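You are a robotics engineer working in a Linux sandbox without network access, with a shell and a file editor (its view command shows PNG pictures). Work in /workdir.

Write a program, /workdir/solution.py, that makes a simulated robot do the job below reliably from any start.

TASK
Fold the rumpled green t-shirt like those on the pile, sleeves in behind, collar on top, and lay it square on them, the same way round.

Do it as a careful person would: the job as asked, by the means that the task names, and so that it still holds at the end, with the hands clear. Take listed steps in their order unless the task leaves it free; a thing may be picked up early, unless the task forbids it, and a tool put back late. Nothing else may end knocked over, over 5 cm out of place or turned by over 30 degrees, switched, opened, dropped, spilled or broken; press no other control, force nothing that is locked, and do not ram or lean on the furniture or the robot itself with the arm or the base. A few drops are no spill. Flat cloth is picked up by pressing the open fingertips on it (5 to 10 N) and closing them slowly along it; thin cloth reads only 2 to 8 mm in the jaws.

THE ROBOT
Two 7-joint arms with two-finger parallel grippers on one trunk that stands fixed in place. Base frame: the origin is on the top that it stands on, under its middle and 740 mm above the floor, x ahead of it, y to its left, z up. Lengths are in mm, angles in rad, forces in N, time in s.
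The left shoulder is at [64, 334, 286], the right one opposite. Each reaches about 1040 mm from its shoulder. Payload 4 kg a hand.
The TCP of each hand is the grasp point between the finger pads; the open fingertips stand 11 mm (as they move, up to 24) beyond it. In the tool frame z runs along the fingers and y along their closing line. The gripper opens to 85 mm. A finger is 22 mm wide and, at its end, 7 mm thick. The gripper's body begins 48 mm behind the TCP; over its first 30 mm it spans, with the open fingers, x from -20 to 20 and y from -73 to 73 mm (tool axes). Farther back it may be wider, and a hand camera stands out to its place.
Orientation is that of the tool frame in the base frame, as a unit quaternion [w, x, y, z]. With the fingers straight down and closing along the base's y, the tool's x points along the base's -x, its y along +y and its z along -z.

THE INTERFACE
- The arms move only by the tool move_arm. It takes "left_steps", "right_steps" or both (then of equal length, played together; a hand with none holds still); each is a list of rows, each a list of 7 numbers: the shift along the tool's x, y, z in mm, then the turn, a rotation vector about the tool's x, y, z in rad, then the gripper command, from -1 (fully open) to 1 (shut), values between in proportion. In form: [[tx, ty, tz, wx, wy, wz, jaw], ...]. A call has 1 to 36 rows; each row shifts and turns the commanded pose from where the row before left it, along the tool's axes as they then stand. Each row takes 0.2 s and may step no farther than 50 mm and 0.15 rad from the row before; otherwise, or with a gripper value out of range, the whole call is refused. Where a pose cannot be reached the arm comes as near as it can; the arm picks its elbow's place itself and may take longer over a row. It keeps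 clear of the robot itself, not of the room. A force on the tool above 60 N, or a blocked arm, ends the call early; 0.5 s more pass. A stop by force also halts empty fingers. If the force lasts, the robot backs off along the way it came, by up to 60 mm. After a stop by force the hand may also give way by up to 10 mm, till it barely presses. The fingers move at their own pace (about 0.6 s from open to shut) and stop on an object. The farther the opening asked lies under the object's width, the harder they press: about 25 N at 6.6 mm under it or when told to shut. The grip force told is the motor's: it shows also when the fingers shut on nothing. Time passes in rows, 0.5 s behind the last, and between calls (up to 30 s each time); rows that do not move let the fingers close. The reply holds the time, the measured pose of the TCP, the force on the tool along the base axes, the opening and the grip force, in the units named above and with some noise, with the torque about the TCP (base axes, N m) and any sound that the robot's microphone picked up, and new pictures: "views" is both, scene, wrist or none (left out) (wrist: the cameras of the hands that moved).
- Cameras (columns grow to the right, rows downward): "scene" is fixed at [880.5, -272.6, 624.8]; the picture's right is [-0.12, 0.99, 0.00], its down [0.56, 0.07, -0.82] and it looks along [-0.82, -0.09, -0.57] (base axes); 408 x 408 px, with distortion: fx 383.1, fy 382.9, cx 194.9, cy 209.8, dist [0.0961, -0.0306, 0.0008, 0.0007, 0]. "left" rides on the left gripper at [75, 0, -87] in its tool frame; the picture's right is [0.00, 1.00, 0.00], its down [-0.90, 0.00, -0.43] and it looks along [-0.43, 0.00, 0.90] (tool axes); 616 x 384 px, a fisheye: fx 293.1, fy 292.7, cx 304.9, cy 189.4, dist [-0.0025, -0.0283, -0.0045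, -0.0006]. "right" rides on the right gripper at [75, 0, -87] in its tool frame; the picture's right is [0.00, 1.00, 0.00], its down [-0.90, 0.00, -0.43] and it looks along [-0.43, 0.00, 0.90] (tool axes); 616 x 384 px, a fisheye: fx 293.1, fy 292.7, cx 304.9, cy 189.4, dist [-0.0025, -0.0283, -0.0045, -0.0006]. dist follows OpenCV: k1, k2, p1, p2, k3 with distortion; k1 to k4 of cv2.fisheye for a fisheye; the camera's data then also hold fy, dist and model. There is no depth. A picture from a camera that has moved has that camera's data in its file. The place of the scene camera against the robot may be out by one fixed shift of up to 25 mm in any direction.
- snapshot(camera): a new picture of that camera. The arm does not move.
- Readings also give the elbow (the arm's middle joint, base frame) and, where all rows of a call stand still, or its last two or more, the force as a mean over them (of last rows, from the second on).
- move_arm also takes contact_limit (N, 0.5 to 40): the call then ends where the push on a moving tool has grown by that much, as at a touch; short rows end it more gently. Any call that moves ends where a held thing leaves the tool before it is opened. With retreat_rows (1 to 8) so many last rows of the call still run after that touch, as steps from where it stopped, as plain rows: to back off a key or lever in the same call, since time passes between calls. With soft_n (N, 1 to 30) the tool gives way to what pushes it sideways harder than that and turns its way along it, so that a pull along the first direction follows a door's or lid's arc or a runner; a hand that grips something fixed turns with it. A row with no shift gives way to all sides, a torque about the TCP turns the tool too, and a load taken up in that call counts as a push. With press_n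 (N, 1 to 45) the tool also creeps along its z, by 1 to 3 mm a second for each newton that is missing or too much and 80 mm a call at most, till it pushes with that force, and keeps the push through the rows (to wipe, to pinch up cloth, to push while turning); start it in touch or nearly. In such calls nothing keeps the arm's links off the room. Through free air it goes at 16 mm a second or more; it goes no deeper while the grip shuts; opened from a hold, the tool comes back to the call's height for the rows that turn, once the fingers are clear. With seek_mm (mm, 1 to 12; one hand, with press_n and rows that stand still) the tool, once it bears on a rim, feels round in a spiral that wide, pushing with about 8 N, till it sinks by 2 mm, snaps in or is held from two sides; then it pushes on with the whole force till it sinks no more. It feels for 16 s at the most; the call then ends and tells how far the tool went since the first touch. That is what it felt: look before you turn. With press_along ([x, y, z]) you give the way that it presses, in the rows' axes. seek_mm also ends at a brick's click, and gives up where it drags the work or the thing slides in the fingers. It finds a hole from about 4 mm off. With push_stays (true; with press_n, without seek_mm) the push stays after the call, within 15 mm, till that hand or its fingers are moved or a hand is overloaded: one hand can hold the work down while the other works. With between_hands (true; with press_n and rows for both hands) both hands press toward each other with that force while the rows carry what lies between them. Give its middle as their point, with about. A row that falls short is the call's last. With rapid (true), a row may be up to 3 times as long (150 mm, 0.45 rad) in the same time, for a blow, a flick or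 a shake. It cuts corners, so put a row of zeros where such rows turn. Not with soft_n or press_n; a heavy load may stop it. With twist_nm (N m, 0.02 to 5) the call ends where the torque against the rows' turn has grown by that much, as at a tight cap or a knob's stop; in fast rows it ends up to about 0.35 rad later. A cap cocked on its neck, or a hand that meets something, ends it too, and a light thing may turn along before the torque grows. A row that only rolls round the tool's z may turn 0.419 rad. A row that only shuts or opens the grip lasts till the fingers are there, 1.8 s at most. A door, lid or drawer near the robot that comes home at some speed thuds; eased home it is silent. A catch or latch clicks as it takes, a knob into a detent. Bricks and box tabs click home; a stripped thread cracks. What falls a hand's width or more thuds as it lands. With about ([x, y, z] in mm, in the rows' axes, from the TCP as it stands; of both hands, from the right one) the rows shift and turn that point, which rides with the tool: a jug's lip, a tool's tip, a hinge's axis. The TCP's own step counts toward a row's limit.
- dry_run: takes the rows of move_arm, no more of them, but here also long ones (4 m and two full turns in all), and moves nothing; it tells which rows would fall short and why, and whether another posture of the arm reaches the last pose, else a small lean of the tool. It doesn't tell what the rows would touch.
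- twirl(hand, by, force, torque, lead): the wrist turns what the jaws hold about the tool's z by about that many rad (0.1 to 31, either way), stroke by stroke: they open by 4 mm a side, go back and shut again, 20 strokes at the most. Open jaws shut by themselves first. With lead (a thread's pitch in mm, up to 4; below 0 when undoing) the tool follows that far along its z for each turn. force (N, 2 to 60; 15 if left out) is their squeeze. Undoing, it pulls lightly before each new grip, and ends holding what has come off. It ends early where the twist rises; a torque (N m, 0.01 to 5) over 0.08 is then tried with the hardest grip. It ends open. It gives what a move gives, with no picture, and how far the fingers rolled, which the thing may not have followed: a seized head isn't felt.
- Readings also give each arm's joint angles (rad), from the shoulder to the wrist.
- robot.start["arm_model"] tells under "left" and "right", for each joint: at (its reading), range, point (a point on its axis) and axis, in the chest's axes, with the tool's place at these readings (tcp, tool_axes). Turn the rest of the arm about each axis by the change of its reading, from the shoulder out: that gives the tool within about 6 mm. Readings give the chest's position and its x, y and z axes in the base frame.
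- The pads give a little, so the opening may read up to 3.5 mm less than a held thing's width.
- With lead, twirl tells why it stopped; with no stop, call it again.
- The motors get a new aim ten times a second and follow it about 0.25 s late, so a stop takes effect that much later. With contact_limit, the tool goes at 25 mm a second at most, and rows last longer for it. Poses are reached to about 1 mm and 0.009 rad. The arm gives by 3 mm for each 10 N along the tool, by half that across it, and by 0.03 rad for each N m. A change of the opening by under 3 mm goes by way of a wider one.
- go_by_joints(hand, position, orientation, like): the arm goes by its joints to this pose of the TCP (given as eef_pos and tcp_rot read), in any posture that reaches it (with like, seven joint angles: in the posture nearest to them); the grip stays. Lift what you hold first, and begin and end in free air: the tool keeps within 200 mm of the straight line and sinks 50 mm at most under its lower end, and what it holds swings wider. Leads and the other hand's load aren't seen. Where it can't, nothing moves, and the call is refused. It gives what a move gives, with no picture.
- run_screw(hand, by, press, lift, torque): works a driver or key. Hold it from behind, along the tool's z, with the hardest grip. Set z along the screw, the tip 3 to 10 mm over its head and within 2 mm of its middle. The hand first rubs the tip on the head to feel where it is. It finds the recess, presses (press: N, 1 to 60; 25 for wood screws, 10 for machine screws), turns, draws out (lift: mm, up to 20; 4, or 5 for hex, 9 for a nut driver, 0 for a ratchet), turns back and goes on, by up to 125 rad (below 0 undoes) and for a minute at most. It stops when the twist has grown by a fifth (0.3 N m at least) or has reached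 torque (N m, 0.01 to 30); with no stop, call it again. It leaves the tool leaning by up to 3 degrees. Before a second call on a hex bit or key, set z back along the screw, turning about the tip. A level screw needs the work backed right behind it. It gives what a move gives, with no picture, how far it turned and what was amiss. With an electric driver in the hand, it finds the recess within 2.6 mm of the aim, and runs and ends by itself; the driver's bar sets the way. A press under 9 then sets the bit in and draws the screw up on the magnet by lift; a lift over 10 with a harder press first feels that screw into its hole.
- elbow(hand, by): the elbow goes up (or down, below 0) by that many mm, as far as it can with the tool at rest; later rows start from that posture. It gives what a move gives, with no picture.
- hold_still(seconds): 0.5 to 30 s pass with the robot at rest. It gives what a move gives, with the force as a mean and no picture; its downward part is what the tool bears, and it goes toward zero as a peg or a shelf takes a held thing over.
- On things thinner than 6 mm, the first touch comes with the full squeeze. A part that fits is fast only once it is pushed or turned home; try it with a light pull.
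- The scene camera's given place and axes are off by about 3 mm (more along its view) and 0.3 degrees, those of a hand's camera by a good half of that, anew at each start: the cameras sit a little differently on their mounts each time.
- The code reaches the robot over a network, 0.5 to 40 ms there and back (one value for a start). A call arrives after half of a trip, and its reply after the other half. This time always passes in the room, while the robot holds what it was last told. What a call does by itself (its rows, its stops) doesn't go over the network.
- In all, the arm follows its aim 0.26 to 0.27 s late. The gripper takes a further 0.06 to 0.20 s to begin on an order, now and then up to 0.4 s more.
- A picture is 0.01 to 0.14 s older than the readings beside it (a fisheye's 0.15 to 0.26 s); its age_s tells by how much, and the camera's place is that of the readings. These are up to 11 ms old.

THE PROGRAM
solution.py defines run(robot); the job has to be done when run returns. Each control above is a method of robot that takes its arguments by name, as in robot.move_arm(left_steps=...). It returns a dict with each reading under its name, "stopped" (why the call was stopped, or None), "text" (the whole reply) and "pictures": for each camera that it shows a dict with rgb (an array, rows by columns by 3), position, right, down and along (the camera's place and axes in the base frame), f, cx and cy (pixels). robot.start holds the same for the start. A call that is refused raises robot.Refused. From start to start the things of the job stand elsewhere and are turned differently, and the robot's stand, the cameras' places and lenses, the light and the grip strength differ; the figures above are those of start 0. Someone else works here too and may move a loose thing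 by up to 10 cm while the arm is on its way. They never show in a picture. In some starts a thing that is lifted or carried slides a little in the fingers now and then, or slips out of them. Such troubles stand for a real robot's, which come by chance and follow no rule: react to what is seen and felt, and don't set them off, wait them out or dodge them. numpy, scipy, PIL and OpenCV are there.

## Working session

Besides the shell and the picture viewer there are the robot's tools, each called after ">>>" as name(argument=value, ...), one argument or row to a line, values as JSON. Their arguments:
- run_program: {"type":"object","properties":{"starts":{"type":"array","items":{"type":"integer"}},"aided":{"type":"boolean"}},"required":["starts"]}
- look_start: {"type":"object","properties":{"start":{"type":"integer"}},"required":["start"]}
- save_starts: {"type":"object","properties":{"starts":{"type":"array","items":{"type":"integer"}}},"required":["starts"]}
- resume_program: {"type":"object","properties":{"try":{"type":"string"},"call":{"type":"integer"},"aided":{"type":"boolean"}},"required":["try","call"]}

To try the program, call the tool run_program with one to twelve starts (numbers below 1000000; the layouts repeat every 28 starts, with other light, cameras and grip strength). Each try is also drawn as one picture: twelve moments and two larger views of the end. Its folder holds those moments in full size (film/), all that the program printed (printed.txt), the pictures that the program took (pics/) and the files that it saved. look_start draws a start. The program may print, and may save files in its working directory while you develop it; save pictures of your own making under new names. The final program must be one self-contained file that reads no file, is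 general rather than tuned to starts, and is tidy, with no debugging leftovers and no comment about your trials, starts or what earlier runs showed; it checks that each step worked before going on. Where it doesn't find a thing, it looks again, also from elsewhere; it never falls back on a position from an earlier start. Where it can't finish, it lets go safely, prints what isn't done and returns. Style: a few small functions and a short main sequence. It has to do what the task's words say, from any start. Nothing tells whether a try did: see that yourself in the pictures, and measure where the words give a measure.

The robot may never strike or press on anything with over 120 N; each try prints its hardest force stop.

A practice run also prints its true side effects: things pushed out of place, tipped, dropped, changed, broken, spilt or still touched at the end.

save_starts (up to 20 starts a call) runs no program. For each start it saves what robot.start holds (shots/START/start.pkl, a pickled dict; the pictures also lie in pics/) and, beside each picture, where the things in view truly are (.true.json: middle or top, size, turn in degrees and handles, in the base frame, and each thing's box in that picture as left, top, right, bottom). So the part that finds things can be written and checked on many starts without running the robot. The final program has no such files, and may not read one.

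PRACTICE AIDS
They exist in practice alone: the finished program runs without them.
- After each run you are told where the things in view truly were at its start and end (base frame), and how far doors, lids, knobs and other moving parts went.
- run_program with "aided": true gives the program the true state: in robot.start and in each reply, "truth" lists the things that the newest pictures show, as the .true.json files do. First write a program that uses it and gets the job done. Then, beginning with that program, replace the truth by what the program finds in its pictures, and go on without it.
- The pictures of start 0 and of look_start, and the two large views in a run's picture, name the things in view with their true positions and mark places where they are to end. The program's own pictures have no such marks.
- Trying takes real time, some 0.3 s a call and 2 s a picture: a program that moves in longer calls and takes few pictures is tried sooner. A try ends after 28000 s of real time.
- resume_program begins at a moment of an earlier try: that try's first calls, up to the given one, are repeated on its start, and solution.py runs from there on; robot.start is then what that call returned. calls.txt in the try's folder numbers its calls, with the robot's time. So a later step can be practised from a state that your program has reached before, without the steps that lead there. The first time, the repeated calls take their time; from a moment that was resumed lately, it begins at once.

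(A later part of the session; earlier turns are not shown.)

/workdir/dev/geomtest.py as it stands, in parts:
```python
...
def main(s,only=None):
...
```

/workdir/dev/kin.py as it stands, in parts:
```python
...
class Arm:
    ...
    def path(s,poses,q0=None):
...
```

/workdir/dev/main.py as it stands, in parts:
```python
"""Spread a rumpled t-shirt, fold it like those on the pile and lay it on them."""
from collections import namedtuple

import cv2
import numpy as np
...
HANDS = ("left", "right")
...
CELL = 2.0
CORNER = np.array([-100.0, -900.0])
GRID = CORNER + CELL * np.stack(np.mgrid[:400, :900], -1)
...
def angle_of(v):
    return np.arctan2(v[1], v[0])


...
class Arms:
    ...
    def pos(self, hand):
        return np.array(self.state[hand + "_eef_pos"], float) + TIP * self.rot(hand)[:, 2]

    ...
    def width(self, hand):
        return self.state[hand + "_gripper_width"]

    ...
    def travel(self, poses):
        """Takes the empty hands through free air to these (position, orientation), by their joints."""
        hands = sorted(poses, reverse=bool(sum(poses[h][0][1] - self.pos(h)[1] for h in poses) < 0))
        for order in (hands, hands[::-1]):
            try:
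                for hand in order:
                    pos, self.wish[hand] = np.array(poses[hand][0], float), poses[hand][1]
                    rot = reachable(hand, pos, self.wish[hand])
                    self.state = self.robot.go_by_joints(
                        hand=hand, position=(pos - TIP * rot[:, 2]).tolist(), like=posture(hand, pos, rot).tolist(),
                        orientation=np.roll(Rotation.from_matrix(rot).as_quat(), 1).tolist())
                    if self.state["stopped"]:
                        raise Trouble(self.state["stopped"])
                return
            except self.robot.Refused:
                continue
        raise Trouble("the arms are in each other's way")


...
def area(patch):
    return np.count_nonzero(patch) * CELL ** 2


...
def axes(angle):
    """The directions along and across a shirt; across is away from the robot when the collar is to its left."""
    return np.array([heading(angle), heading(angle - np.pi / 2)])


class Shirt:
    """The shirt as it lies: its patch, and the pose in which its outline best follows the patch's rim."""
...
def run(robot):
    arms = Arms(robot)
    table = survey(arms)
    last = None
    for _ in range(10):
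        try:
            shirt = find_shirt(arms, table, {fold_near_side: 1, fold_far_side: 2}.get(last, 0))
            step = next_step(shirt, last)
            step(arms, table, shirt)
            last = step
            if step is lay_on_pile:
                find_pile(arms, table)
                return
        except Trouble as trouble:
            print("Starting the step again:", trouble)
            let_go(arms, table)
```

```bash
cd /workdir; cat dev/dbg.py; cat dev/geomtest.py; cat dev/fake.py
```

```text
import time as _time, os as _os, pickle as _pickle
np.set_printoptions(precision=1, suppress=True, linewidth=200)
class _Spy:
    def __init__(self, robot):
        self._r = robot; self.start = robot.start; self.Refused = robot.Refused; self.log = open('moves.txt', 'w'); self.n = 0; self.clock = robot.start['clock']
    def __getattr__(self, name):
        def call(**kw):
            t = _time.time(); s = getattr(self._r, name)(**kw); self.n += 1; self.clock = s.get('clock', self.clock)
            if name != 'snapshot':
                hs = [h for h in HANDS if h + '_steps' in kw or kw.get('hand') == h]
                line = '%d %s %s rt%.0f t%.1f %s ' % (self.n, name[:5], len(kw.get('left_steps', kw.get('right_steps', []))), _time.time() - t, s['clock'], 'STOP ' + s['stopped'][:70] if s['stopped'] else '')
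                line += ' '.join('%s %s w%.1f F%s q%s e%s' % (h[0], np.round(s[h + '_eef_pos']).astype(int), s[h + '_gripper_width'], np.array(s[h + '_ft_force']), np.array(s[h + '_joint angles']), np.round(s[h + '_elbow']).astype(int)) for h in hs)
                for l in s['text'].splitlines():
                    if 'out of reach' in l or 'sound' in l or 'heard' in l or 'slip' in l:
                        line += '\n   ! ' + l; print('  !', self.n, l)
                if s['stopped'] and 'as much as was asked' not in s['stopped']: print('  STOP', self.n, s['stopped'])
                self.log.write(line + '\n'); self.log.flush()
            return s
        return call
_count = [0]
def show(view, name, marks=(), lines=(), text=''):
    _count[0] += 1
    im = view.rgb.copy()
    px = lambda p: np.rint((np.asarray(p)[..., 1::-1] - CORNER[::-1]) / CELL).astype(np.int32)
    for l in lines: cv2.polylines(im, [px(l)], True, (255, 0, 255), 1)
    for m in marks: cv2.circle(im, tuple(map(int, px(m))), 4, (255, 0, 0), 1)
    _pickle.dump(dict(rgb=view.rgb, seen=view.seen, cloth=view.cloth, print=view.print), open('view%02d.pkl' % _count[0], 'wb'))
    cv2.imwrite('view%02d_%s.png' % (_count[0], name), im[..., ::-1])
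# runs the motion functions on the Fake robot with ideal shirts, for all layouts; reports clearances
import sys,glob,json,pickle; sys.path.insert(0,'/workdir/dev')
from fake import *
exec(open('/workdir/dev/main.py').read())
np.set_printoptions(precision=2,suppress=True,linewidth=200)
FRONT={4:387,24:437,26:437}
WALL={**{s:-470 for s in range(28)},**{s:-420 for s in (1,4,15,21,24,26)},10:-570,0:-670,13:-670,**{s:-770 for s in (6,8,12,16,17,20,25)}}
def truth(s):
    T={}
    for f in glob.glob(f'/workdir/shots/{s}/pics/*.true.json'):
        for t in json.load(open(f))['things']: T[(t['name'],round(t['centre'][2]/20) if 'fold' in t['name'] else 0)]=t
    return T
PILES={1:(310,429,10),2:(327,453,11),3:(307,368,-25),4:(135,515,21),5:(286,414,10),6:(222,158,10),7:(315,450,-8),8:(226,149,5),9:(288,501,19),10:(292,341,-24),11:(334,398,6),12:(283,143,-27),13:(260,132,-4),14:(280,446,28),15:(295,402,4),16:(255,128,14),17:(340,76,-6),18:(279,445,-1),19:(292,473,11),20:(237,117,-24),21:(238,542,-15),22:(305,362,-21),23:(292,416,-10),24:(231,522,28),25:(236,87,-22),26:(168,536,-18),27:(288,416,32),0:(257,152,11)}
def poly(points):
    m=np.zeros(GRID.shape[:2],np.uint8); cv2.fillPoly(m,[np.rint((np.array(points)-CORNER)/CELL)[:,::-1].astype(np.int32)],1); return m>0
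class V: pale=np.zeros(GRID.shape[:2],bool)
def segd(a,b,c,d):
    t=np.linspace(0,1,14)[:,None]; return np.linalg.norm((a+t*(b-a))[:,None]-(c+t*(d-c))[None],axis=-1).min()
def body(h,q):
    x,R,P,_=ARM[h].fk(q); w=x-310*R[:,2]
    return dict(base=(SHOULDER[h]*(1,1,0),SHOULDER[h]),up=(SHOULDER[h],P[3]),fore=(P[3],w),hand=(w,x-70*R[:,2])),x+R@(75,0,-87),x+R@(-45,0,-100),x,R,w,P[3]
def report(name,F,i0,wall):
    tr=F.trace[i0:]; aa=(1e9,''); cam=1e9; wl=(1e9,''); pole=1e9; jm=0; own=1e9
    for t in tr:
        L,Rr=body('left',t['left']),body('right',t['right'])
        for k,a in L[0].items():
            for m,b in Rr[0].items(): aa=min(aa,(segd(*a,*b),k+'-'+m))
        for A,B in ((L,Rr),(Rr,L)):
            cam=min(cam,np.linalg.norm(A[1]-B[2])-40,np.linalg.norm(A[1]-B[1])-50,segd(A[1],A[1],*B[0]['hand'])-65)
            for k in ('fore','hand'): pole=min(pole,segd(*A[0][k],np.zeros(3),np.array([0,0,900.])))
            own=min(own,segd(*A[0]['hand'],*A[0]['base']),segd(A[1],A[1],*A[0]['base'])+20)
        wl=min(wl,(Rr[5][1]-50-wall,'wr'),(Rr[6][1]-55-wall,'el'),(Rr[1][1]-25-wall,'ca'),(Rr[3][1]-40-wall,'tc'))
    ex=min(body('left',t['left'])[6][0] for t in tr); q=np.array([[t[h] for h in HANDS] for t in tr])
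    print('  %-15s n%3d arm %4.0f %-10s cam %4.0f wall %4.0f %s pole %4.0f own %4.0f ex %4.0f q6 %.2f L q3 %.1f q7 %.1f..%.1f  R q3 %.1f q7 %.1f..%.1f'%(name,len(tr),aa[0],aa[1],cam,*wl,pole,own,ex,abs(q[:,:,5]).max(),abs(q[:,0,2]).max(),q[:,0,6].min(),q[:,0,6].max(),abs(q[:,1,2]).max(),q[:,1,6].min(),q[:,1,6].max()))
def shirt_at(folds,x,y):
    return Shirt(V,poly(np.array([x,y])+outline(folds)@axes(np.pi/2)),folds)
def main(s,only=None):
    global find_pile,Table
    S=pickle.load(open(f'/workdir/shots/{s}/start.pkl','rb'))
    F=Fake({h:S[h+'_joint angles'] for h in HANDS}); mv=F.move_arm
    def move(**kw):
        if 'contact_limit' in kw: kw={k:v[:1] if k.endswith('steps') else v for k,v in kw.items()}
        return mv(**kw)
    F.move_arm=move; A=Arms(F)
    x,y,a=PILES[s]; d=axes(np.radians(a)); pile=Packet(np.array([x,y],float),-d[0],poly((x,y)+np.array([(110,94),(110,-94),(-110,-94),(-110,94)])@d))
    T=V(); T.front,T.wall,T.pile=FRONT.get(s,487),WALL[s],pile
    src=open('/workdir/dev/main.py').read(); code=src[src.index('        self.taken ='):src.index('def look(')]
    exec('\n'.join(l[8:] for l in code.splitlines()),globals(),{'self':T})
    def Table(p): pass
    def find_pile(arms,table):
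        yy=table.pile.middle[1]; look(arms,yy,min(yy-300,0)); return pile
    print(s,PILES[s],T.front,T.wall,T.y)
    heap=[t for (n,_),t in truth(s).items() if 'fold' not in n][0]['centre']
    fy=max(min(T.y,-160),T.wall+290)
    steps=[('survey',lambda:survey(A)),
      ('drag_out',lambda:drag_out(A,T,Shirt(V,poly(np.array(heap[:2])+[(100,-50),(70,70),(-80,108),(-60,-90)]),0))),
      ('open_out',lambda:open_out(A,T,Shirt(V,poly(np.array([T.front-190,T.y+240])+[(20,0),(150,-240),(0,-420),(-100,-240),(-20,0)]),0))),
      ('turn_over',lambda:turn_over(A,T,shirt_at(0,T.near+150,T.y-215))),
      ('near',lambda:fold_near_side(A,T,shirt_at(0,T.near+150,T.y-215))),
      ('far',lambda:fold_far_side(A,T,shirt_at(1,T.front-204,fy-220))),
      ('pile',lambda:lay_on_pile(A,T,shirt_at(2,T.front-204,fy-220))),('end',lambda:find_pile(A,T))]
    for name,f in steps:
        if only and name not in only+['survey']: continue
        i0=len(F.trace)
        try:
            if name not in('survey','end'): look(A,T.y+150,T.y-150)
            f()
        except Trouble as e:
            print('   TROUBLE',name,A.state['text'].strip(),A.pos('left'),A.pos('right'),F.q); A.opening={h:85 for h in HANDS}
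        report(name,F,i0,T.wall)
    return F
if __name__=='__main__':
    only=[a for a in sys.argv[1:] if not a.isdigit()]
    for s in map(int,[a for a in sys.argv[1:] if a.isdigit()]): main(s,only)
import sys, glob, numpy as np
sys.path.insert(0,'/workdir/dev')
from kin import ARM, Rot
from geo import load
H=('left','right')
def ik(A,p,R,q,w=300.,lam=2e-3,W=np.ones(7),bias=0.0):
    q=np.array(q,float)
    for _ in range(30):
        x,X,P,Z=A.fk(q)
        e=np.r_[(p-x)/w,Rot.from_matrix(R@X.T).as_rotvec()]
        if np.abs(e).max()<1e-3: break
        J=np.vstack([np.cross(Z,x-P).T/w,Z.T]); free=np.ones(7)
        for k in range(3):
            Jf=J*free*W
            dq=free*W*(Jf.T@np.linalg.solve(Jf@Jf.T+lam*np.eye(6),e))
            hit=((q+dq<A.rng[:,0])&(q<=A.rng[:,0]+1e-6))|((q+dq>A.rng[:,1])&(q>=A.rng[:,1]-1e-6))
            if not (hit&(free>0)).any(): break
            free=free*~hit
        dq*=min(1,0.2/max(np.abs(dq).max(),1e-9)); q=np.clip(q+dq,A.rng[:,0],A.rng[:,1])
    x,X=A.fk(q)[:2]
    return q,np.linalg.norm(p-x),Rot.from_matrix(R@X.T).magnitude()
class Fake:
    class Refused(Exception): pass
    def __init__(s,q,pics=None,**kw):
        s.q={h:np.array(q[h],float) for h in H}; s.w={h:85. for h in H}; s.clock=0; s.kw=kw; s.trace=[]
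        s.pics={c:sorted(glob.glob(f'{pics}/*_{c}.png'))[1:] for c in H+('scene',)} if pics else None
        s.start=s.reply()
    def pic(s,c): return load(s.pics[c].pop(0)[:-4]) if s.pics and s.pics[c] else None
    def reply(s,cams=(),text=''):
        d=dict(clock=s.clock,stopped=None,text=text,pictures={c:s.pic(c) for c in cams})
        for h in H:
            x,X,P,Z=ARM[h].fk(s.q[h])
            d.update({h+'_eef_pos':x,h+'_tcp_rot':np.roll(Rot.from_matrix(X).as_quat(),1),h+'_gripper_width':max(s.w[h],3),h+'_ft_force':np.zeros(3),h+'_joint angles':s.q[h].copy(),h+'_elbow':P[3]})
        return d
    def snapshot(s,camera): return s.reply([camera])
    def go_by_joints(s,hand,position,orientation,like):
        q0=s.q[hand]; q1=ik(ARM[hand],np.array(position,float),Rot.from_quat(np.roll(orientation,-1)).as_matrix(),like)[0]; s.clock+=4
        for f in np.linspace(0,1,8): s.q[hand]=q0+f*(q1-q0); s.trace.append({h:s.q[h].copy() for h in H})
        return s.reply()
    def move_arm(s,left_steps=None,right_steps=None,views=None,**opt):
        rows={h:r for h,r in zip(H,(left_steps,right_steps)) if r}; cmd={h:ARM[h].fk(s.q[h])[:2] for h in rows}; text=''
        n=len(next(iter(rows.values()))); assert 1<=n<=36
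        for i in range(n):
            for h in rows:
                r=np.array(rows[h][i]); p,R=cmd[h]
                assert np.linalg.norm(r[:3])<=50 and np.linalg.norm(r[3:6])<=0.15 and abs(r[6])<=1+1e-9, r
                for f in (0.5,1):
                    c=(p+R@r[:3]*f,R@Rot.from_rotvec(r[3:6]*f).as_matrix()); s.q[h],e,a=ik(ARM[h],*c,s.q[h],**s.kw)
                cmd[h]=c; s.w[h]=(1-r[6])*42.5
                if e>8 or a>0.06: text+=f'{h} out of reach row {i} {e:.0f} {a:.2f}\n'
            s.trace.append({h:s.q[h].copy() for h in H}); s.clock+=0.2
            if text: break
        s.clock+=0.5
        return s.reply({'wrist':list(rows),'both':list(rows)+['scene'],'scene':['scene']}.get(views,()),text)
if __name__=='__main__':
    import os,re,runpy
    for run in sys.argv[1:]:
        d=os.path.abspath(run); os.makedirs('/tmp/fk',exist_ok=True); os.chdir('/tmp/fk')
        g=runpy.run_path(d+'/solution.py'); Rd=g['down']()
        q={'left':ik(ARM['left'],np.array([370,-102,440]),Rd,[0.9,0.6,-0.2,0.7,0.1,1.9,-1.])[0],'right':ik(ARM['right'],np.array([370,-400,447]),Rd,[0.5,0,0.7,1.4,0,1.7,0.2])[0]}
        g['run'](Fake(q,d+'/pics'))
        for a,b in zip([l for l in open(d+'/moves.txt') if l[0]!=' '],[l for l in open('moves.txt') if l[0]!=' ']):
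            print(a.split()[0],' | '.join(x+' / '+y for x,y in zip(re.findall(r'q\[(.*?)\]',a),re.findall(r'q\[(.*?)\]',b))))
        os.chdir('/workdir')
```

```bash
cd /workdir; ls runs; cat dev/kin.py; cat dev/geo.py; cat dev/z1.py; cat dev/mont.py
```

```text
002_start1
004_start0
005_start0
006_start0
006_start28
006_start56
006_start84
007_start1
007_start10
007_start11
007_start12
007_start2
007_start3
007_start4
007_start5
007_start6
007_start7
007_start8
007_start9
008_start13
008_start14
008_start15
008_start16
008_start17
008_start18
008_start19
008_start20
008_start21
008_start22
008_start23
008_start24
009_start25
009_start26
009_start27
009_start4
010_start0
011_start0
012_start0
013_start0
014_start0
015_start0
016_start0
017_start0
018_start0
019_start0
import pickle, numpy as np
from scipy.spatial.transform import Rotation as Rot
from scipy.optimize import least_squares
import sys; sys.path.insert(0,'/workdir/dev')
from base import down, turn
S=pickle.load(open('/workdir/shots/0/start.pkl','rb'))
CH=np.array([0,0,285.8])
def rod(a,t):
    K=np.array([[0,-a[2],a[1]],[a[2],0,-a[0]],[-a[1],a[0],0]])
    return np.eye(3)+np.sin(t)*K+(1-np.cos(t))*K@K
class Arm:
    def __init__(s,h):
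        m=S['arm_model'][h]; s.at=np.array(m['at']); s.rng=np.array(m['range']); s.pt=np.array(m['point'])+CH
        s.ax=np.array(m['axis']); s.ax/=np.linalg.norm(s.ax,axis=1,keepdims=True); s.tcp=np.array(m['tcp'])+CH; s.R=np.array(m['tool_axes']).T
    def fk(s,q):
        R=np.eye(3); t=np.zeros(3); P=[];Z=[]
        for i in range(7):
            P.append(R@s.pt[i]+t); Z.append(R@s.ax[i])
            r=rod(s.ax[i],q[i]-s.at[i]); t=R@(s.pt[i]-r@s.pt[i])+t; R=R@r
        return R@s.tcp+t,R@s.R,np.array(P),np.array(Z)
    def ik(s,p,R,q0,it=60):
        q=np.array(q0,float)
        for _ in range(it):
            x,X,P,Z=s.fk(q)
            e=np.r_[(p-x)/300,Rot.from_matrix(R@X.T).as_rotvec()]
            if np.abs(e).max()<1e-3: break
            J=np.vstack([np.cross(Z,x-P).T/300,Z.T])
            free=np.ones(7,bool)
            for k in range(3):
                Jf=J*free
                dq=Jf.T@np.linalg.solve(Jf@Jf.T+2e-3*np.eye(6),e)
                hit=((q+dq<s.rng[:,0])&(q<=s.rng[:,0]+1e-6))|((q+dq>s.rng[:,1])&(q>=s.rng[:,1]-1e-6))
                if not (hit&free).any(): break
                free&=~hit
            dq*=min(1,0.3/max(np.abs(dq).max(),1e-9))
            q=np.clip(q+dq,s.rng[:,0],s.rng[:,1])
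        x,X,P,Z=s.fk(q)
        return q,np.linalg.norm(p-x),Rot.from_matrix(R@X.T).magnitude()
    def path(s,poses,q0=None):
        q=s.at if q0 is None else q0
        x,X=s.fk(q)[:2]; out=[]
        for p,R in poses:
            p=np.array(p,float); w=Rot.from_matrix(X.T@R).as_rotvec(); n=int(max(np.linalg.norm(p-x)/50,np.linalg.norm(w)/.15))+1; worst=0
            for f in np.arange(1,n+1)/n:
                q,e,a=s.ik(x+(p-x)*f,X@Rot.from_rotvec(w*f).as_matrix(),q); worst=max(worst,e+300*a)
            out.append((q,e,a,worst)); x,X=p,R
        return out
ARM={h:Arm(h) for h in ('left','right')}
if __name__=='__main__':
    np.set_printoptions(precision=2,suppress=True,linewidth=150)
    print(ARM['left'].fk([0.278, 0.253, -0.225, 1.433, -0.157, 1.847, 2.621])[0])
    for yaw in (0,):
      for pitch in (0,0.4,0.8,1.2,1.57):
        print('pitch',pitch)
        for z in (900,800,700,600,500,400,300,200,100,15):
            print(z,[int(ARM['left'].path([((400,100,300),down(yaw,pitch)),((x,0,z),down(yaw,pitch))])[-1][1]) for x in range(150,900,50)])
import numpy as np, cv2, json
def load(path):
    c=json.load(open(path+'.json'))
    c={k:(np.array(v,float) if isinstance(v,list) else v) for k,v in c.items()}
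    c['rgb']=cv2.imread(path+'.png')[...,::-1].copy()
    return c
def project(c,P):
    d=np.asarray(P,float)-c['position']
    x,y,z=d@c['right'],d@c['down'],d@c['along']
    k=c['dist']
    if c['model']=='fisheye':
        r=np.hypot(x,y)+1e-9; t=np.arctan2(r,z); t2=t*t
        s=t*(1+t2*(k[0]+t2*(k[1]+t2*(k[2]+t2*k[3]))))/r
        u,v=x*s,y*s; ok=t<1.17
    else:
        ok=z>1; z=np.maximum(z,1); a,b=x/z,y/z; r2=a*a+b*b; ok&=r2<1
        g=1+r2*(k[0]+r2*(k[1]+r2*k[4]))
        u=a*g+2*k[2]*a*b+k[3]*(r2+2*a*a); v=b*g+k[2]*(r2+2*b*b)+2*k[3]*a*b
    u=np.where(ok,c['f']*u+c['cx'],-9); v=np.where(ok,c['fy']*v+c['cy'],-9)
    return np.stack([u,v],-1)
def ray(c,uv):
    uv=np.asarray(uv,float).reshape(-1,1,2)
    K=np.array([[c['f'],0,c['cx']],[0,c['fy'],c['cy']],[0,0,1]])
    n=(cv2.fisheye.undistortPoints(uv,K,c['dist']) if c['model']=='fisheye' else cv2.undistortPoints(uv,K,c['dist']))[:,0]
    d=n[:,:1]*c['right']+n[:,1:]*c['down']+c['along']
    return d/np.linalg.norm(d,axis=1,keepdims=True)
def onz(c,uv,z=0):
    d=ray(c,uv); return c['position']+d*((z-c['position'][2])/d[:,2:])
def ortho(c,z=0,x=(-250,750),y=(-900,800),res=1.0,grid=True):
    X,Y=np.meshgrid(np.arange(*x,res),np.arange(*y,res),indexing='ij')
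    uv=project(c,np.stack([X,Y,0*X+z],-1)).astype(np.float32)
    im=cv2.remap(c['rgb'],uv[...,0],uv[...,1],cv2.INTER_CUBIC)
    if grid:
        for gx in range(-1000,1500,100):
            for gy in range(-1500,1500,100):
                p=(int((gy-y[0])/res),int((gx-x[0])/res))
                cv2.drawMarker(im,p,(0,255,255),cv2.MARKER_CROSS,5,1)
            cv2.putText(im,str(gx),(0,int((gx-x[0])/res)+4),0,0.4,(0,255,255),1)
        for gy in range(-1500,1500,100): cv2.putText(im,str(gy),(int((gy-y[0])/res)-12,12),0,0.4,(0,255,255),1)
    return im
import sys; sys.path.insert(0,'dev')
from geo import *
# usage: z1.py x0 x1 y0 y1 z res cols paths...
x0,x1,y0,y1,z,res,cols=map(float,sys.argv[1:8]); cols=int(cols)
ims=[ortho(load(p),z,x=(x0,x1),y=(y0,y1),res=res) for p in sys.argv[8:]]
while len(ims)%cols: ims.append(0*ims[0])
cv2.imwrite('/tmp/a.png',np.vstack([np.hstack(ims[i:i+cols]) for i in range(0,len(ims),cols)])[...,::-1])
import sys, cv2, numpy as np
# usage: mont.py out cols scale files...
out,cols,scale=sys.argv[1],int(sys.argv[2]),float(sys.argv[3])
ims=[]
for f in sys.argv[4:]:
    im=cv2.imread(f)
    if im is None: continue
    im=cv2.resize(im,None,fx=scale,fy=scale,interpolation=cv2.INTER_CUBIC if scale>1 else cv2.INTER_AREA)
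    p=f.split('/'); lab=(p[1] if p[0]=='runs' else '')+' '+p[-1][:-4]
    cv2.putText(im,lab,(3,14),0,0.45,(0,0,0),3);cv2.putText(im,lab,(3,14),0,0.45,(0,255,255),1)
    ims.append(im)
H=max(i.shape[0] for i in ims);W=max(i.shape[1] for i in ims)
rows=(len(ims)+cols-1)//cols
M=np.zeros((rows*H,cols*W,3),np.uint8)
for k,im in enumerate(ims):
    r,c=divmod(k,cols); M[r*H:r*H+im.shape[0],c*W:c*W+im.shape[1]]=im
cv2.imwrite(out,M)
```

View /workdir/start0/pics/000_scene.png

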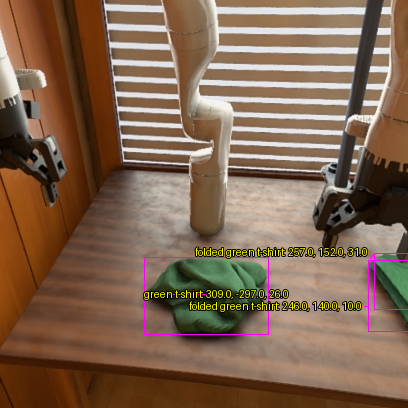

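```bash
cd /workdir; cat > dev/dbg.py <<'EOF'


# ---- development hooks ----
import time as _time, os as _os, pickle as _pickle, traceback as _tb
np.set_printoptions(precision=1, suppress=True, linewidth=200)
_START = int(_os.path.basename(_os.getcwd()).split('start')[-1]) if 'start' in _os.path.basename(_os.getcwd()) else -1
class _Spy:
    def __init__(self, robot):
        self._r = robot; self.start = robot.start; self.Refused = robot.Refused; self.log = open('moves.txt', 'w'); self.n = 0; self.clock = robot.start['clock']
    def __getattr__(self, name):
        def call(**kw):
            t = _time.time()
            try:
                s = getattr(self._r, name)(**kw)
            except self._r.Refused as e:
                self.n += 1; print('  REFUSED', self.n, name, kw.get('hand'), kw.get('position'), e); raise
            self.n += 1; self.clock = s.get('clock', self.clock)
            if name != 'snapshot':
                hs = [h for h in HANDS if h + '_steps' in kw or kw.get('hand') == h]
                line = '%d %s %s rt%.0f t%.1f %s ' % (self.n, name[:5], len(kw.get('left_steps', kw.get('right_steps', []))), _time.time() - t, s['clock'], 'STOP ' + s['stopped'][:70] if s['stopped'] else '')
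                line += ' '.join('%s %s w%.1f F%s q%s e%s' % (h[0], np.round(s[h + '_eef_pos']).astype(int), s[h + '_gripper_width'], np.array(s[h + '_ft_force']), np.array(s[h + '_joint angles']), np.round(s[h + '_elbow']).astype(int)) for h in hs)
                for l in s['text'].splitlines():
                    if 'out of reach' in l or 'sound' in l or 'heard' in l or 'slip' in l:
                        line += '\n   ! ' + l; print('  !', self.n, l)
                if s['stopped'] and 'as much as was asked' not in s['stopped']: print('  STOP', self.n, s['stopped'])
                self.log.write(line + '\n'); self.log.flush()
            return s
        return call
_D = dict(n=0, im=None, spy=None, name='')
def _px(p):
    return np.rint((np.asarray(p)[..., 1::-1] - CORNER[::-1]) / CELL * 2).astype(np.int32)
def _save():
    im, cy = _D['im'], _D['cy']
    c = int((cy - CORNER[1]) / CELL * 2); c = min(max(c, 380), im.shape[1] - 380)
    cv2.imwrite(_D['name'], im[80:660, c - 380:c + 380, ::-1])
def _new(view, name, cy):
    _D['n'] += 1
    _D.update(im=cv2.resize(view.rgb, None, fx=2, fy=2, interpolation=cv2.INTER_CUBIC), name='v%02d_%s.png' % (_D['n'], name), cy=cy)
_Shirt_init = Shirt.__init__
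def _shirt_init(self, view, patch, folds):
    _Shirt_init(self, view, patch, folds)
    _new(view, 'shirt%d' % folds, GRID[patch].mean(0)[1])
    for p in _px(self.origin + self.outline @ axes(self.angle)): cv2.circle(_D['im'], tuple(map(int, p)), 1, (255, 0, 255), -1)
    _save()
    print('[call %d t%.0f] %s area %.0f miss %.1f angle %.0f origin %s face_up %s print %d' % (_D['spy'].n, _D['spy'].clock, _D['name'], area(patch), self.miss, np.degrees(self.angle), self.origin, self.face_up, len(self.print) * 4))
Shirt.__init__ = _shirt_init
_find_packet = find_packet
def find_packet(view, *a, **k):
    p = _find_packet(view, *a, **k); keep = dict(_D)
    _new(view, 'pile', p.middle[1]); r = cv2.minAreaRect(GRID[p.patch].astype(np.float32))
    cv2.polylines(_D['im'], [_px(cv2.boxPoints(r))], True, (255, 0, 255), 1); _save()
    print('[call %d] %s pile' % (_D['spy'].n, _D['name']), p.middle, 'out %.1f' % np.degrees(angle_of(-p.toward_collar)), np.array(r[1]))
    keep['n'] = _D['n']; _D.update(keep)
    return p
_pinch = pinch
def pinch(arms, grips, *a, **k):
    if _D['im'] is not None:
        for h, g in grips.items():
            cv2.arrowedLine(_D['im'], tuple(map(int, _px(g.point - (0 if g.tilt else g.way * g.opening / 2)))), tuple(map(int, _px(g.point + g.way * g.opening * (1 if g.tilt else .5)))), (255, 0, 0) if h == 'left' else (0, 128, 255), 2)
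        _save()
    try:
        return _pinch(arms, grips, *a, **k)
    finally:
        print('   pinch [call %d]' % _D['spy'].n, ' '.join('%s %s w%.1f' % (h, g.point, arms.width(h)) for h, g in grips.items()))
_next_step = next_step
def next_step(*a):
    s = _next_step(*a); print('  ->', s.__name__); return s
_run = run
def run(robot):
    _D['spy'] = _Spy(robot)
    try:
        _run(_D['spy'])
    except Exception:
        _tb.print_exc(); print(_tb.format_exc())
EOF
cat > dev/mk.sh <<'EOF'
#!/bin/bash
cd /workdir; cat dev/main.py dev/dbg.py "$@" > solution.py; python3 -c "import runpy; runpy.run_path('solution.py')" && echo ok
EOF
chmod +x dev/mk.sh
python3 - <<'EOF'
p='/workdir/dev/main.py'; s=open(p).read()
old=s[s.index("        hands = sorted(poses, reverse"):s.index("            try:\n                for hand in order")]
new='''        def room(order):
            first, second = order[0], order[-1]
            return min(np.linalg.norm(np.linspace(self.pos(a), poses[a][0], 20)[:, :2] - b[:2], axis=1).min()
                       for a, b in ((first, self.pos(second)), (second, poses[first][0])))

        for order in sorted(permutations(poses), key=room, reverse=True):
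'''
s=s.replace(old,new).replace("from collections import namedtuple\n","from collections import namedtuple\nfrom itertools import permutations\n")
s=s.replace('''    last = None
    for _ in range(10):''','''    last = None
    for _ in range(8):''')
open(p,'w').write(s)
EOF
python3 dev/geomtest.py 0 6 1 2; dev/mk.sh
```

```text
0 (257, 152, 11) 487 -670 -262.0
  survey          n 30 arm  400 hand-hand  cam  241 wall   72 wr pole  301 own  389 ex  122 q6 1.84 L q3 0.2 q7 -0.1..2.2  R q3 0.4 q7 -2.3..-0.4
  drag_out        n 85 arm  302 hand-fore  cam  254 wall  179 tc pole  246 own  220 ex  137 q6 1.89 L q3 0.0 q7 -0.8..-0.1  R q3 0.6 q7 -0.9..0.4
  open_out        n 83 arm  206 hand-base  cam   86 wall  208 wr pole  139 own  134 ex  120 q6 1.88 L q3 0.1 q7 -1.0..-0.2  R q3 0.2 q7 -0.9..1.7
  turn_over       n 82 arm  193 hand-hand  cam   81 wall  130 wr pole  134 own  134 ex  117 q6 1.88 L q3 0.1 q7 -1.0..0.9  R q3 0.2 q7 0.2..1.7
  near            n 81 arm  245 hand-base  cam  171 wall  123 wr pole  140 own  156 ex  117 q6 1.88 L q3 0.1 q7 -0.8..0.9  R q3 0.2 q7 0.2..1.3
  far             n 63 arm  268 fore-up    cam  152 wall  110 wr pole  126 own  189 ex  103 q6 1.88 L q3 0.2 q7 -0.8..0.7  R q3 0.1 q7 0.2..2.2
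  pile            n129 arm  111 hand-fore  cam    5 wall  141 wr pole  140 own  153 ex  -52 q6 1.89 L q3 0.7 q7 -1.5..1.8  R q3 0.2 q7 -2.6..2.2
  end             n 18 arm  167 hand-hand  cam   19 wall  338 el pole  186 own  153 ex   66 q6 1.84 L q3 0.6 q7 -0.4..1.2  R q3 0.1 q7 -2.3..-0.4
6 (222, 158, 10) 487 -770 -254.0
  survey          n 30 arm  384 hand-fore  cam  242 wall  224 wr pole  277 own  390 ex  117 q6 1.84 L q3 0.5 q7 -0.1..2.3  R q3 0.7 q7 -2.4..-0.4
  drag_out        n 85 arm  302 hand-fore  cam  254 wall  287 tc pole  262 own  153 ex  136 q6 1.88 L q3 0.0 q7 -0.8..-0.1  R q3 0.4 q7 -1.0..0.6
  open_out        n 83 arm  213 hand-base  cam   86 wall  316 wr pole  137 own  131 ex  121 q6 1.86 L q3 0.1 q7 -1.0..-0.2  R q3 0.2 q7 -1.0..1.7
  turn_over       n 82 arm  194 hand-hand  cam   81 wall  238 wr pole  136 own  131 ex  117 q6 1.86 L q3 0.1 q7 -1.0..0.9  R q3 0.2 q7 0.2..1.6
  near            n 81 arm  252 hand-base  cam  172 wall  231 wr pole  141 own  150 ex  117 q6 1.89 L q3 0.1 q7 -0.8..0.9  R q3 0.2 q7 0.2..1.3
  far             n 63 arm  275 fore-up    cam  152 wall  223 wr pole  127 own  186 ex  102 q6 1.86 L q3 0.2 q7 -0.8..0.7  R q3 0.2 q7 0.2..2.2
  pile            n129 arm  114 hand-fore  cam    6 wall  252 wr pole  141 own  137 ex  -55 q6 1.89 L q3 0.9 q7 -1.5..2.0  R q3 0.1 q7 -2.7..2.2
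  end             n 18 arm  168 hand-hand  cam   32 wall  441 el pole  154 own  137 ex  116 q6 1.85 L q3 0.8 q7 -0.4..1.5  R q3 0.1 q7 -2.4..-0.4
1 (310, 429, 10) 487 -420 -60.0
  survey          n 31 arm  366 fore-fore  cam  238 wall   33 wr pole  287 own  400 ex  126 q6 1.84 L q3 0.3 q7 -0.1..2.4  R q3 1.1 q7 -2.6..-0.4
  drag_out        n 85 arm  262 up-fore    cam  244 wall   21 el pole  189 own  342 ex  138 q6 1.88 L q3 0.0 q7 -0.5..0.3  R q3 0.4 q7 -1.1..-0.2
  open_out        n 83 arm  236 hand-hand  cam   85 wall   64 el pole  129 own  184 ex   73 q6 1.88 L q3 0.3 q7 -1.0..0.3  R q3 0.2 q7 -1.1..1.2
  turn_over       n 82 arm  173 hand-hand  cam   54 wall   46 el pole  129 own  132 ex   73 q6 1.88 L q3 0.3 q7 -1.0..1.2  R q3 0.2 q7 -0.3..1.0
  near            n 81 arm  295 hand-hand  cam  169 wall   14 wr pole  185 own  132 ex   97 q6 1.88 L q3 0.1 q7 -0.5..1.1  R q3 0.2 q7 -0.3..0.7
  far             n 63 arm  300 fore-fore  cam  152 wall   15 wr pole  150 own  155 ex   90 q6 1.88 L q3 0.4 q7 -0.5..0.9  R q3 0.2 q7 -0.3..1.6
  pile            n140 arm  151 hand-fore  cam    3 wall   31 el pole  145 own  201 ex  -78 q6 2.04 L q3 2.1 q7 -1.2..2.4  R q3 0.2 q7 -2.6..1.5
  end             n 18 arm  168 base-hand  cam   18 wall  160 el pole  174 own  201 ex   -0 q6 1.87 L q3 1.7 q7 0.2..1.8  R q3 0.1 q7 -2.6..-0.7
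2 (327, 453, 11) 487 -470 -60.0
  survey          n 31 arm  380 hand-fore  cam  242 wall    1 wr pole  299 own  366 ex  120 q6 1.84 L q3 0.4 q7 -0.1..2.3  R q3 0.9 q7 -2.5..-0.4
  drag_out        n 85 arm  262 up-fore    cam  244 wall   57 el pole  184 own  287 ex  138 q6 1.88 L q3 0.0 q7 -0.5..0.3  R q3 0.4 q7 -1.1..-0.2
  open_out        n 83 arm  236 hand-hand  cam   85 wall  114 el pole  129 own  184 ex   73 q6 1.88 L q3 0.3 q7 -1.0..0.3  R q3 0.2 q7 -1.1..1.2
  turn_over       n 82 arm  173 hand-hand  cam   54 wall   96 el pole  129 own  132 ex   73 q6 1.88 L q3 0.3 q7 -1.0..1.2  R q3 0.2 q7 -0.3..1.0
  near            n 81 arm  295 hand-hand  cam  169 wall   34 wr pole  180 own  132 ex   97 q6 1.88 L q3 0.1 q7 -0.5..1.0  R q3 0.2 q7 -0.3..0.7
  far             n 63 arm  300 fore-fore  cam  152 wall   35 wr pole  142 own  157 ex   93 q6 1.88 L q3 0.3 q7 -0.5..0.9  R q3 0.2 q7 -0.3..1.7
  pile            n142 arm  144 hand-fore  cam    3 wall   65 wr pole  150 own  225 ex  -62 q6 2.04 L q3 2.1 q7 -1.4..2.4  R q3 0.2 q7 -2.6..1.7
  end             n 18 arm  173 hand-hand  cam   22 wall  210 el pole  187 own  228 ex  -12 q6 1.87 L q3 1.7 q7 0.3..1.7  R q3 0.1 q7 -2.5..-0.7
ok
```

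>>> run_program(
  starts=[0,6,1,2],
)

```text
start 0: the program ran to its end; ended at 258 s after 85 calls; force stops 0; side effects: bear tee is still touched; picture: runs/020_start0/film.png
truly, at the start (base frame, mm): green t-shirt middle [309.0, -297.0, 26.0]; folded green t-shirt middle [257.0, 152.0, 31.0], turned 101.0 degrees; folded green t-shirt middle [246.0, 140.0, 10.0], turned 98.0 degrees
truly, at the end (base frame, mm): green t-shirt middle [277.0, -267.0, 12.0]; folded green t-shirt middle [257.0, 152.0, 31.0], turned 101.0 degrees; folded green t-shirt middle [246.0, 140.0, 10.0], turned 98.0 degrees
^^^^^^^^^^^^^^^^^^^^^^^^^^^^^^^^^^^^^^^^^^^^^^^^^^^^^^^^^^^^^^^^^^^^^^^^^^^^
  File "solution.py", line 164, in carry
    self.go(*legs, **options)
    ~~~~~~~^^^^^^^^^^^^^^^^^^
  File "solution.py", line 160, in go
    raise Trouble(self.state["stopped"] or "a place was out of reach")
<run_path>.Trouble: stopped in row 4 (right hand): the held thing left the tool; the commanded pose is now the measured one

During handling of the above exception, another exception occurred:

Traceback (most recent call last):
  File "solution.py", line 666, in run
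    _run(_D['spy'])
    ~~~~^^^^^^^^^^^
  File "solution.py", line 594, in run
    let_go(arms, table)
    ~~~~~~^^^^^^^^^^^^^
  File "solution.py", line 561, in let_go
    arms.go({h: (at(arms.pos(h)[:2] + shift, 30),) for h in held})
    ~~~~~~~^^^^^^^^^^^^^^^^^^^^^^^^^^^^^^^^^^^^^^^^^^^^^^^^^^^^^^^
  File "solution.py", line 160, in go
    raise Trouble(self.state["stopped"] or "a place was out of reach")
<run_path>.Trouble: a place was out of reach
Traceback (most recent call last):
  File "solution.py", line 587, in run
    step(arms, table, shirt)
    ~~~~^^^^^^^^^^^^^^^^^^^^
  File "solution.py", line 552, in lay_on_pile
    drape(arms, pile, middle, shirt.angle, span)
    ~~~~~^^^^^^^^^^^^^^^^^^^^^^^^^^^^^^^^^^^^^^^
  File "solution.py", line 537, in drape
    arms.carry(abreast(middle + (20, 0), angle, 120, span, 0.1), abreast(begin, angle, 445, span, 0), views="scene")
    ~~~~~~~~~~^^^^^^^^^^^^^^^^^^^^^^^^^^^^^^^^^^^^^^^^^^^^^^^^^^^^^^^^^^^^^^^^^^^^^^^^^^^^^^^^^^^^^^^^^^^^^^^^^^^^^^
  File "solution.py", line 164, in carry
    self.go(*legs, **options)
    ~~~~~~~^^^^^^^^^^^^^^^^^^
  File "solution.py", line 160, in go
    raise Trouble(self.state["stopped"] or "a place was out of reach")
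<run_path>.Trouble: stopped in row 4 (right hand): the held thing left the tool; the commanded pose is now the measured one

During handling of the above exception, another exception occurred:

Traceback (most recent call last):
  File "solution.py", line 666, in run
    _run(_D['spy'])
    ~~~~^^^^^^^^^^^
  File "solution.py", line 594, in run
    let_go(arms, table)
    ~~~~~~^^^^^^^^^^^^^
  File "solution.py", line 561, in let_go
    arms.go({h: (at(arms.pos(h)[:2] + shift, 30),) for h in held})
    ~~~~~~~^^^^^^^^^^^^^^^^^^^^^^^^^^^^^^^^^^^^^^^^^^^^^^^^^^^^^^^
  File "solution.py", line 160, in go
    raise Trouble(self.state["stopped"] or "a place was out of reach")
<run_path>.Trouble: a place was out of reach

start 6: the program ran to its end; ended at 287 s after 96 calls; force stops 0; side effects: none; picture: runs/020_start6/film.png
truly, at the start (base frame, mm): green t-shirt middle [250.0, -398.0, 26.0]
truly, at the end (base frame, mm): green t-shirt middle [250.0, -286.0, 7.0]; folded green t-shirt middle [208.0, 154.0, 31.0], turned 100.0 degrees; folded green t-shirt middle [197.0, 142.0, 10.0], turned 97.0 degrees
[call 4] v01_pile.png pile [224.8 148.2] out 8.8 [218.6 199.5]
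[call 7 t22] v02_shirt0.png area 34256 miss 16.8 angle 279 origin [ 302.4 -274.8] face_up False print 0
  -> drag_out
   pinch [call 11] right [ 181.4 -319. ] w2.4
[call 18 t52] v03_shirt0.png area 53696 miss 16.1 angle 201 origin [ 580.1 -110.4] face_up False print 0
  -> open_out
   pinch [call 22] left [302.4 -59.7] w5.6 right [ 389.3 -318.3] w6.6
[call 30 t90] v04_shirt0.png area 75656 miss 14.0 angle 22 origin [ -97.2 -399.9] face_up True print 4472
  -> drag_out
   pinch [call 34] right [127.5 -96.5] w5.1
[call 41 t122] v05_shirt0.png area 50988 miss 15.9 angle 197 origin [ 625.8 -121.6] face_up False print 0
  -> open_out
   pinch [call 45] left [297.3 -50.5] w3.8 right [ 250.3 -306. ] w4.9
Starting the step again: the cloth slipped out of the fingers
[call 52 t152] v06_shirt0.png area 38800 miss 15.4 angle 276 origin [245.5 141.5] face_up False print 0
  -> open_out
   pinch [call 56] left [374.7 -80.5] w6.1 right [ 252.7 -259.7] w4.6
[call 64 t189] v07_shirt0.png area 126412 miss 11.2 angle 284 origin [228.8  -2.2] face_up False print 0
  -> drag_out
   pinch [call 68] right [377.7 -44.8] w3.3
[call 75 t223] v08_shirt0.png area 63880 miss 15.4 angle 205 origin [ 655.9 -111.7] face_up False print 0
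  -> open_out
   pinch [call 79] left [306.6 -54.6] w3.8 right [ 270.4 -294.9] w6.3
Starting the step again: the cloth slipped out of the fingers
[call 87 t260] v09_shirt0.png area 34160 miss 16.4 angle 190 origin [514.9 -46.8] face_up False print 0
  -> open_out
   pinch [call 91] left [467.  -73.2] w3.9 right [ 273.8 -203.7] w5.5

start 1: the program ran to its end; ended at 295 s after 97 calls; force stops 0; side effects: none; picture: runs/020_start1/film.png
truly, at the start (base frame, mm): green t-shirt middle [305.0, -111.0, 26.0]
truly, at the end (base frame, mm): green t-shirt middle [279.0, -127.0, 8.0]
[call 4] v01_pile.png pile [311.1 429.7] out 9.7 [214.9 186. ]
[call 7 t17] v02_shirt0.png area 33840 miss 17.0 angle 270 origin [374.6   1.1] face_up False print 0
  -> drag_out
   pinch [call 11] right [251.2 -23.2] w3.2
[call 18 t49] v03_shirt0.png area 57184 miss 16.1 angle 209 origin [552.3 132. ] face_up False print 0
  -> open_out
   pinch [call 22] left [310.2 150.7] w5.4 right [ 389.9 -122.1] w5.7
[call 30 t87] v04_shirt0.png area 123180 miss 9.8 angle 55 origin [ 104.8 -272.7] face_up True print 3580
  -> turn_over
   pinch [call 34] left [440. -40.] w5.5 right [ 240.8 -310.7] w2.7
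[call 42 t125] v05_shirt0.png area 128412 miss 9.6 angle 83 origin [ 239.6 -259.2] face_up False print 0
  -> turn_over
   pinch [call 46] left [422. 106.] w4.0 right [ 379.1 -226.1] w3.5
[call 54 t162] v06_shirt0.png area 131828 miss 8.5 angle 84 origin [ 246.2 -282. ] face_up True print 3384
  -> turn_over
   pinch [call 58] left [428.  86.] w4.0 right [ 384.6 -266.9] w3.9
[call 66 t199] v07_shirt0.png area 133380 miss 8.1 angle 84 origin [ 250.2 -282.1] face_up False print 0
  -> turn_over
   pinch [call 70] left [428.  84.] w3.0 right [ 385.2 -264. ] w2.9
[call 78 t236] v08_shirt0.png area 137744 miss 6.6 angle 87 origin [ 260.9 -267.1] face_up True print 3616
  -> fold_near_side
   pinch [call 82] left [371.4 132.9] w4.9 right [ 348.2 -234.3] w4.5
[call 90 t272] v09_shirt1.png area 104640 miss 8.0 angle 85 origin [ 244.5 -357. ] face_up False print 0
  -> fold_far_side
   pinch [call 94] left [459.1 -17. ] w3.0 right [ 376.2 -346. ] w2.8

start 2: the program ran to its end; ended at 284 s after 97 calls; force stops 0; side effects: none; picture: runs/020_start2/film.png
truly, at the start (base frame, mm): green t-shirt middle [271.0, -174.0, 26.0]
truly, at the end (base frame, mm): green t-shirt middle [275.0, -53.0, 4.0]; folded green t-shirt middle [305.0, 442.0, 10.0], turned 98.0 degrees; folded green t-shirt middle [316.0, 454.0, 31.0], turned 101.0 degrees
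[call 4] v01_pile.png pile [327.5 453.8] out 11.1 [214.3 184.3]
[call 7 t17] v02_shirt0.png area 35044 miss 16.9 angle 94 origin [ 188. -494.] face_up False print 0
  -> drag_out
   pinch [call 11] right [ 186.4 -111.7] w3.8
[call 18 t48] v03_shirt0.png area 58652 miss 15.7 angle 0 origin [ 11.  -30.1] face_up False print 0
  -> open_out
   pinch [call 22] left [312.7 151.1] w5.0 right [ 393.9 -107. ] w5.0
[call 30 t85] v04_shirt0.png area 81684 miss 13.8 angle 26 origin [ -59.1 -219.2] face_up True print 3896
  -> drag_out
   pinch [call 34] right [126.4  96. ] w4.0
[call 41 t115] v05_shirt0.png area 63960 miss 15.6 angle 13 origin [  15.6 -120.5] face_up True print 4360
  -> open_out
   pinch [call 45] left [302.7 157.9] w3.2 right [ 274.  -163.4] w2.2
[call 53 t152] v06_shirt0.png area 80096 miss 14.1 angle 22 origin [ -84.2 -224.9] face_up True print 3912
  -> drag_out
   pinch [call 57] right [130.2 104.2] w2.5
[call 64 t184] v07_shirt0.png area 60140 miss 15.7 angle 196 origin [643.6  45.4] face_up False print 0
  -> open_out
   pinch [call 68] left [305.1 143.1] w3.1 right [ 253.4 -146. ] w3.5
[call 76 t221] v08_shirt0.png area 133260 miss 11.2 angle 86 origin [ 272.7 -296.3] face_up True print 4800
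  -> turn_over
   pinch [call 80] left [436.  74.] w4.6 right [ 409.  -250.6] w3.6
[call 88 t258] v09_shirt0.png area 124812 miss 8.8 angle 89 origin [ 245.6 -269.2] face_up False print 0
  -> turn_over
   pinch [call 92] left [396. 112.] w2.6 right [ 380.  -240.9] w2.4
```

```bash
cd /workdir; head -50 runs/020_start0/printed.txt; ls runs/020_start0 runs/020_start0/pics | head -120; python3 dev/mont.py /tmp/m.png 3 0.62 runs/020_start0/v*.png
```

```text
[call 4] v01_pile.png pile [273.1 144.1] out 10.1 [217.1 204.6]
[call 7 t21] v02_shirt0.png area 33856 miss 16.8 angle 274 origin [ 375.7 -184.2] face_up False print 0
  -> drag_out
   pinch [call 11] right [ 250.2 -214.7] w3.1
[call 18 t51] v03_shirt0.png area 63288 miss 16.0 angle 112 origin [ 332.4 -453.7] face_up False print 0
  -> open_out
   pinch [call 22] left [315.6 -62.9] w6.1 right [ 418.4 -349.6] w5.6
[call 30 t89] v04_shirt0.png area 118908 miss 9.7 angle 51 origin [  87.2 -467.6] face_up True print 4664
  -> turn_over
   pinch [call 34] left [ 438. -258.] w4.9 right [ 232.6 -516.8] w2.8
[call 42 t130] v05_shirt0.png area 127368 miss 10.5 angle 79 origin [ 227.4 -475.5] face_up False print 0
  -> turn_over
   pinch [call 46] left [ 436. -124.] w4.4 right [ 366.7 -450.2] w2.9
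[call 54 t169] v06_shirt0.png area 136512 miss 6.2 angle 89 origin [ 287.  -476.7] face_up True print 4620
  -> fold_near_side
   pinch [call 58] left [381.4 -71. ] w5.0 right [ 368.  -442.1] w4.0
[call 66 t204] v07_shirt1.png area 109232 miss 6.3 angle 84 origin [ 255.1 -496.3] face_up False print 0
  -> fold_far_side
   pinch [call 70] left [ 461.  -149.8] w4.2 right [ 386.3 -493.4] w3.5
[call 76 t237] v08_shirt2.png area 78028 miss 4.7 angle 92 origin [ 288.4 -496.6] face_up False print 0
  -> lay_on_pile
[call 79] v09_pile.png pile [270.8 154. ] out 11.3 [215.7 180. ]
   pinch [call 83] left [ 198.5 -110.9] w6.8 right [ 344.4 -105.1] w6.4
  STOP 84 stopped in row 4 (right hand): the held thing left the tool; the commanded pose is now the measured one
Starting the step again: stopped in row 4 (right hand): the held thing left the tool; the commanded pose is now the measured one
  ! 85 left hand out of reach, approached as far as the arm can: row 4 (row 4: the arm would meet the other arm; short by 31.0 mm and 0.017 rad)
Traceback (most recent call last):
  File "solution.py", line 587, in run
    step(arms, table, shirt)
    ~~~~^^^^^^^^^^^^^^^^^^^^
  File "solution.py", line 552, in lay_on_pile
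    drape(arms, pile, middle, shirt.angle, span)
    ~~~~~^^^^^^^^^^^^^^^^^^^^^^^^^^^^^^^^^^^^^^^
  File "solution.py", line 537, in drape
    arms.carry(abreast(middle + (20, 0), angle, 120, span, 0.1), abreast(begin, angle, 445, span, 0), views="scene")
    ~~~~~~~~~~^^^^^^^^^^^^^^^^^^^^^^^^^^^^^^^^^^^^^^^^^^^^^^^^^^^^^^^^^^^^^^^^^^^^^^^^^^^^^^^^^^^^^^^^^^^^^^^^^^^^^^
  File "solution.py", line 164, in carry
    self.go(*legs, **options)
    ~~~~~~~^^^^^^^^^^^^^^^^^^
  File "solution.py", line 160, in go
    raise Trouble(self.state["stopped"] or "a place was out of reach")
<run_path>.Trouble: stopped in row 4 (right hand): the held thing left the tool; the commanded pose is now the measured one

During handling of the above exception, another exception occurred:

Traceback (most recent call last):
  File "solution.py", line 666, in run
    _run(_D['spy'])
    ~~~~^^^^^^^^^^^
  File "solution.py", line 594, in run
runs/020_start0:
calls.txt
film
film.png
moves.txt
pics
printed.txt
solution.py
v01_pile.png
v02_shirt0.png
v03_shirt0.png
v04_shirt0.png
v05_shirt0.png
v06_shirt0.png
v07_shirt1.png
v08_shirt2.png
v09_pile.png

runs/020_start0/pics:
000_left.json
000_left.png
000_right.json
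000_right.png
000_scene.json
000_scene.png
005_left.json
005_left.png
005_right.json
005_right.png
010_left.json
010_left.png
010_right.json
010_right.png
016_scene.json
016_scene.png
024_left.json
024_left.png
024_right.json
024_right.png
033_scene.json
033_scene.png
042_left.json
042_left.png
042_right.json
042_right.png
051_scene.json
051_scene.png
059_left.json
059_left.png
059_right.json
059_right.png
067_scene.json
067_scene.png
074_left.json
074_left.png
074_right.json
074_right.png
082_scene.json
082_scene.png
089_left.json
089_left.png
089_right.json
089_right.png
102_left.json
102_left.png
102_right.json
102_right.png
105_left.json
105_left.png
105_right.json
105_right.png
111_scene.json
111_scene.png
```

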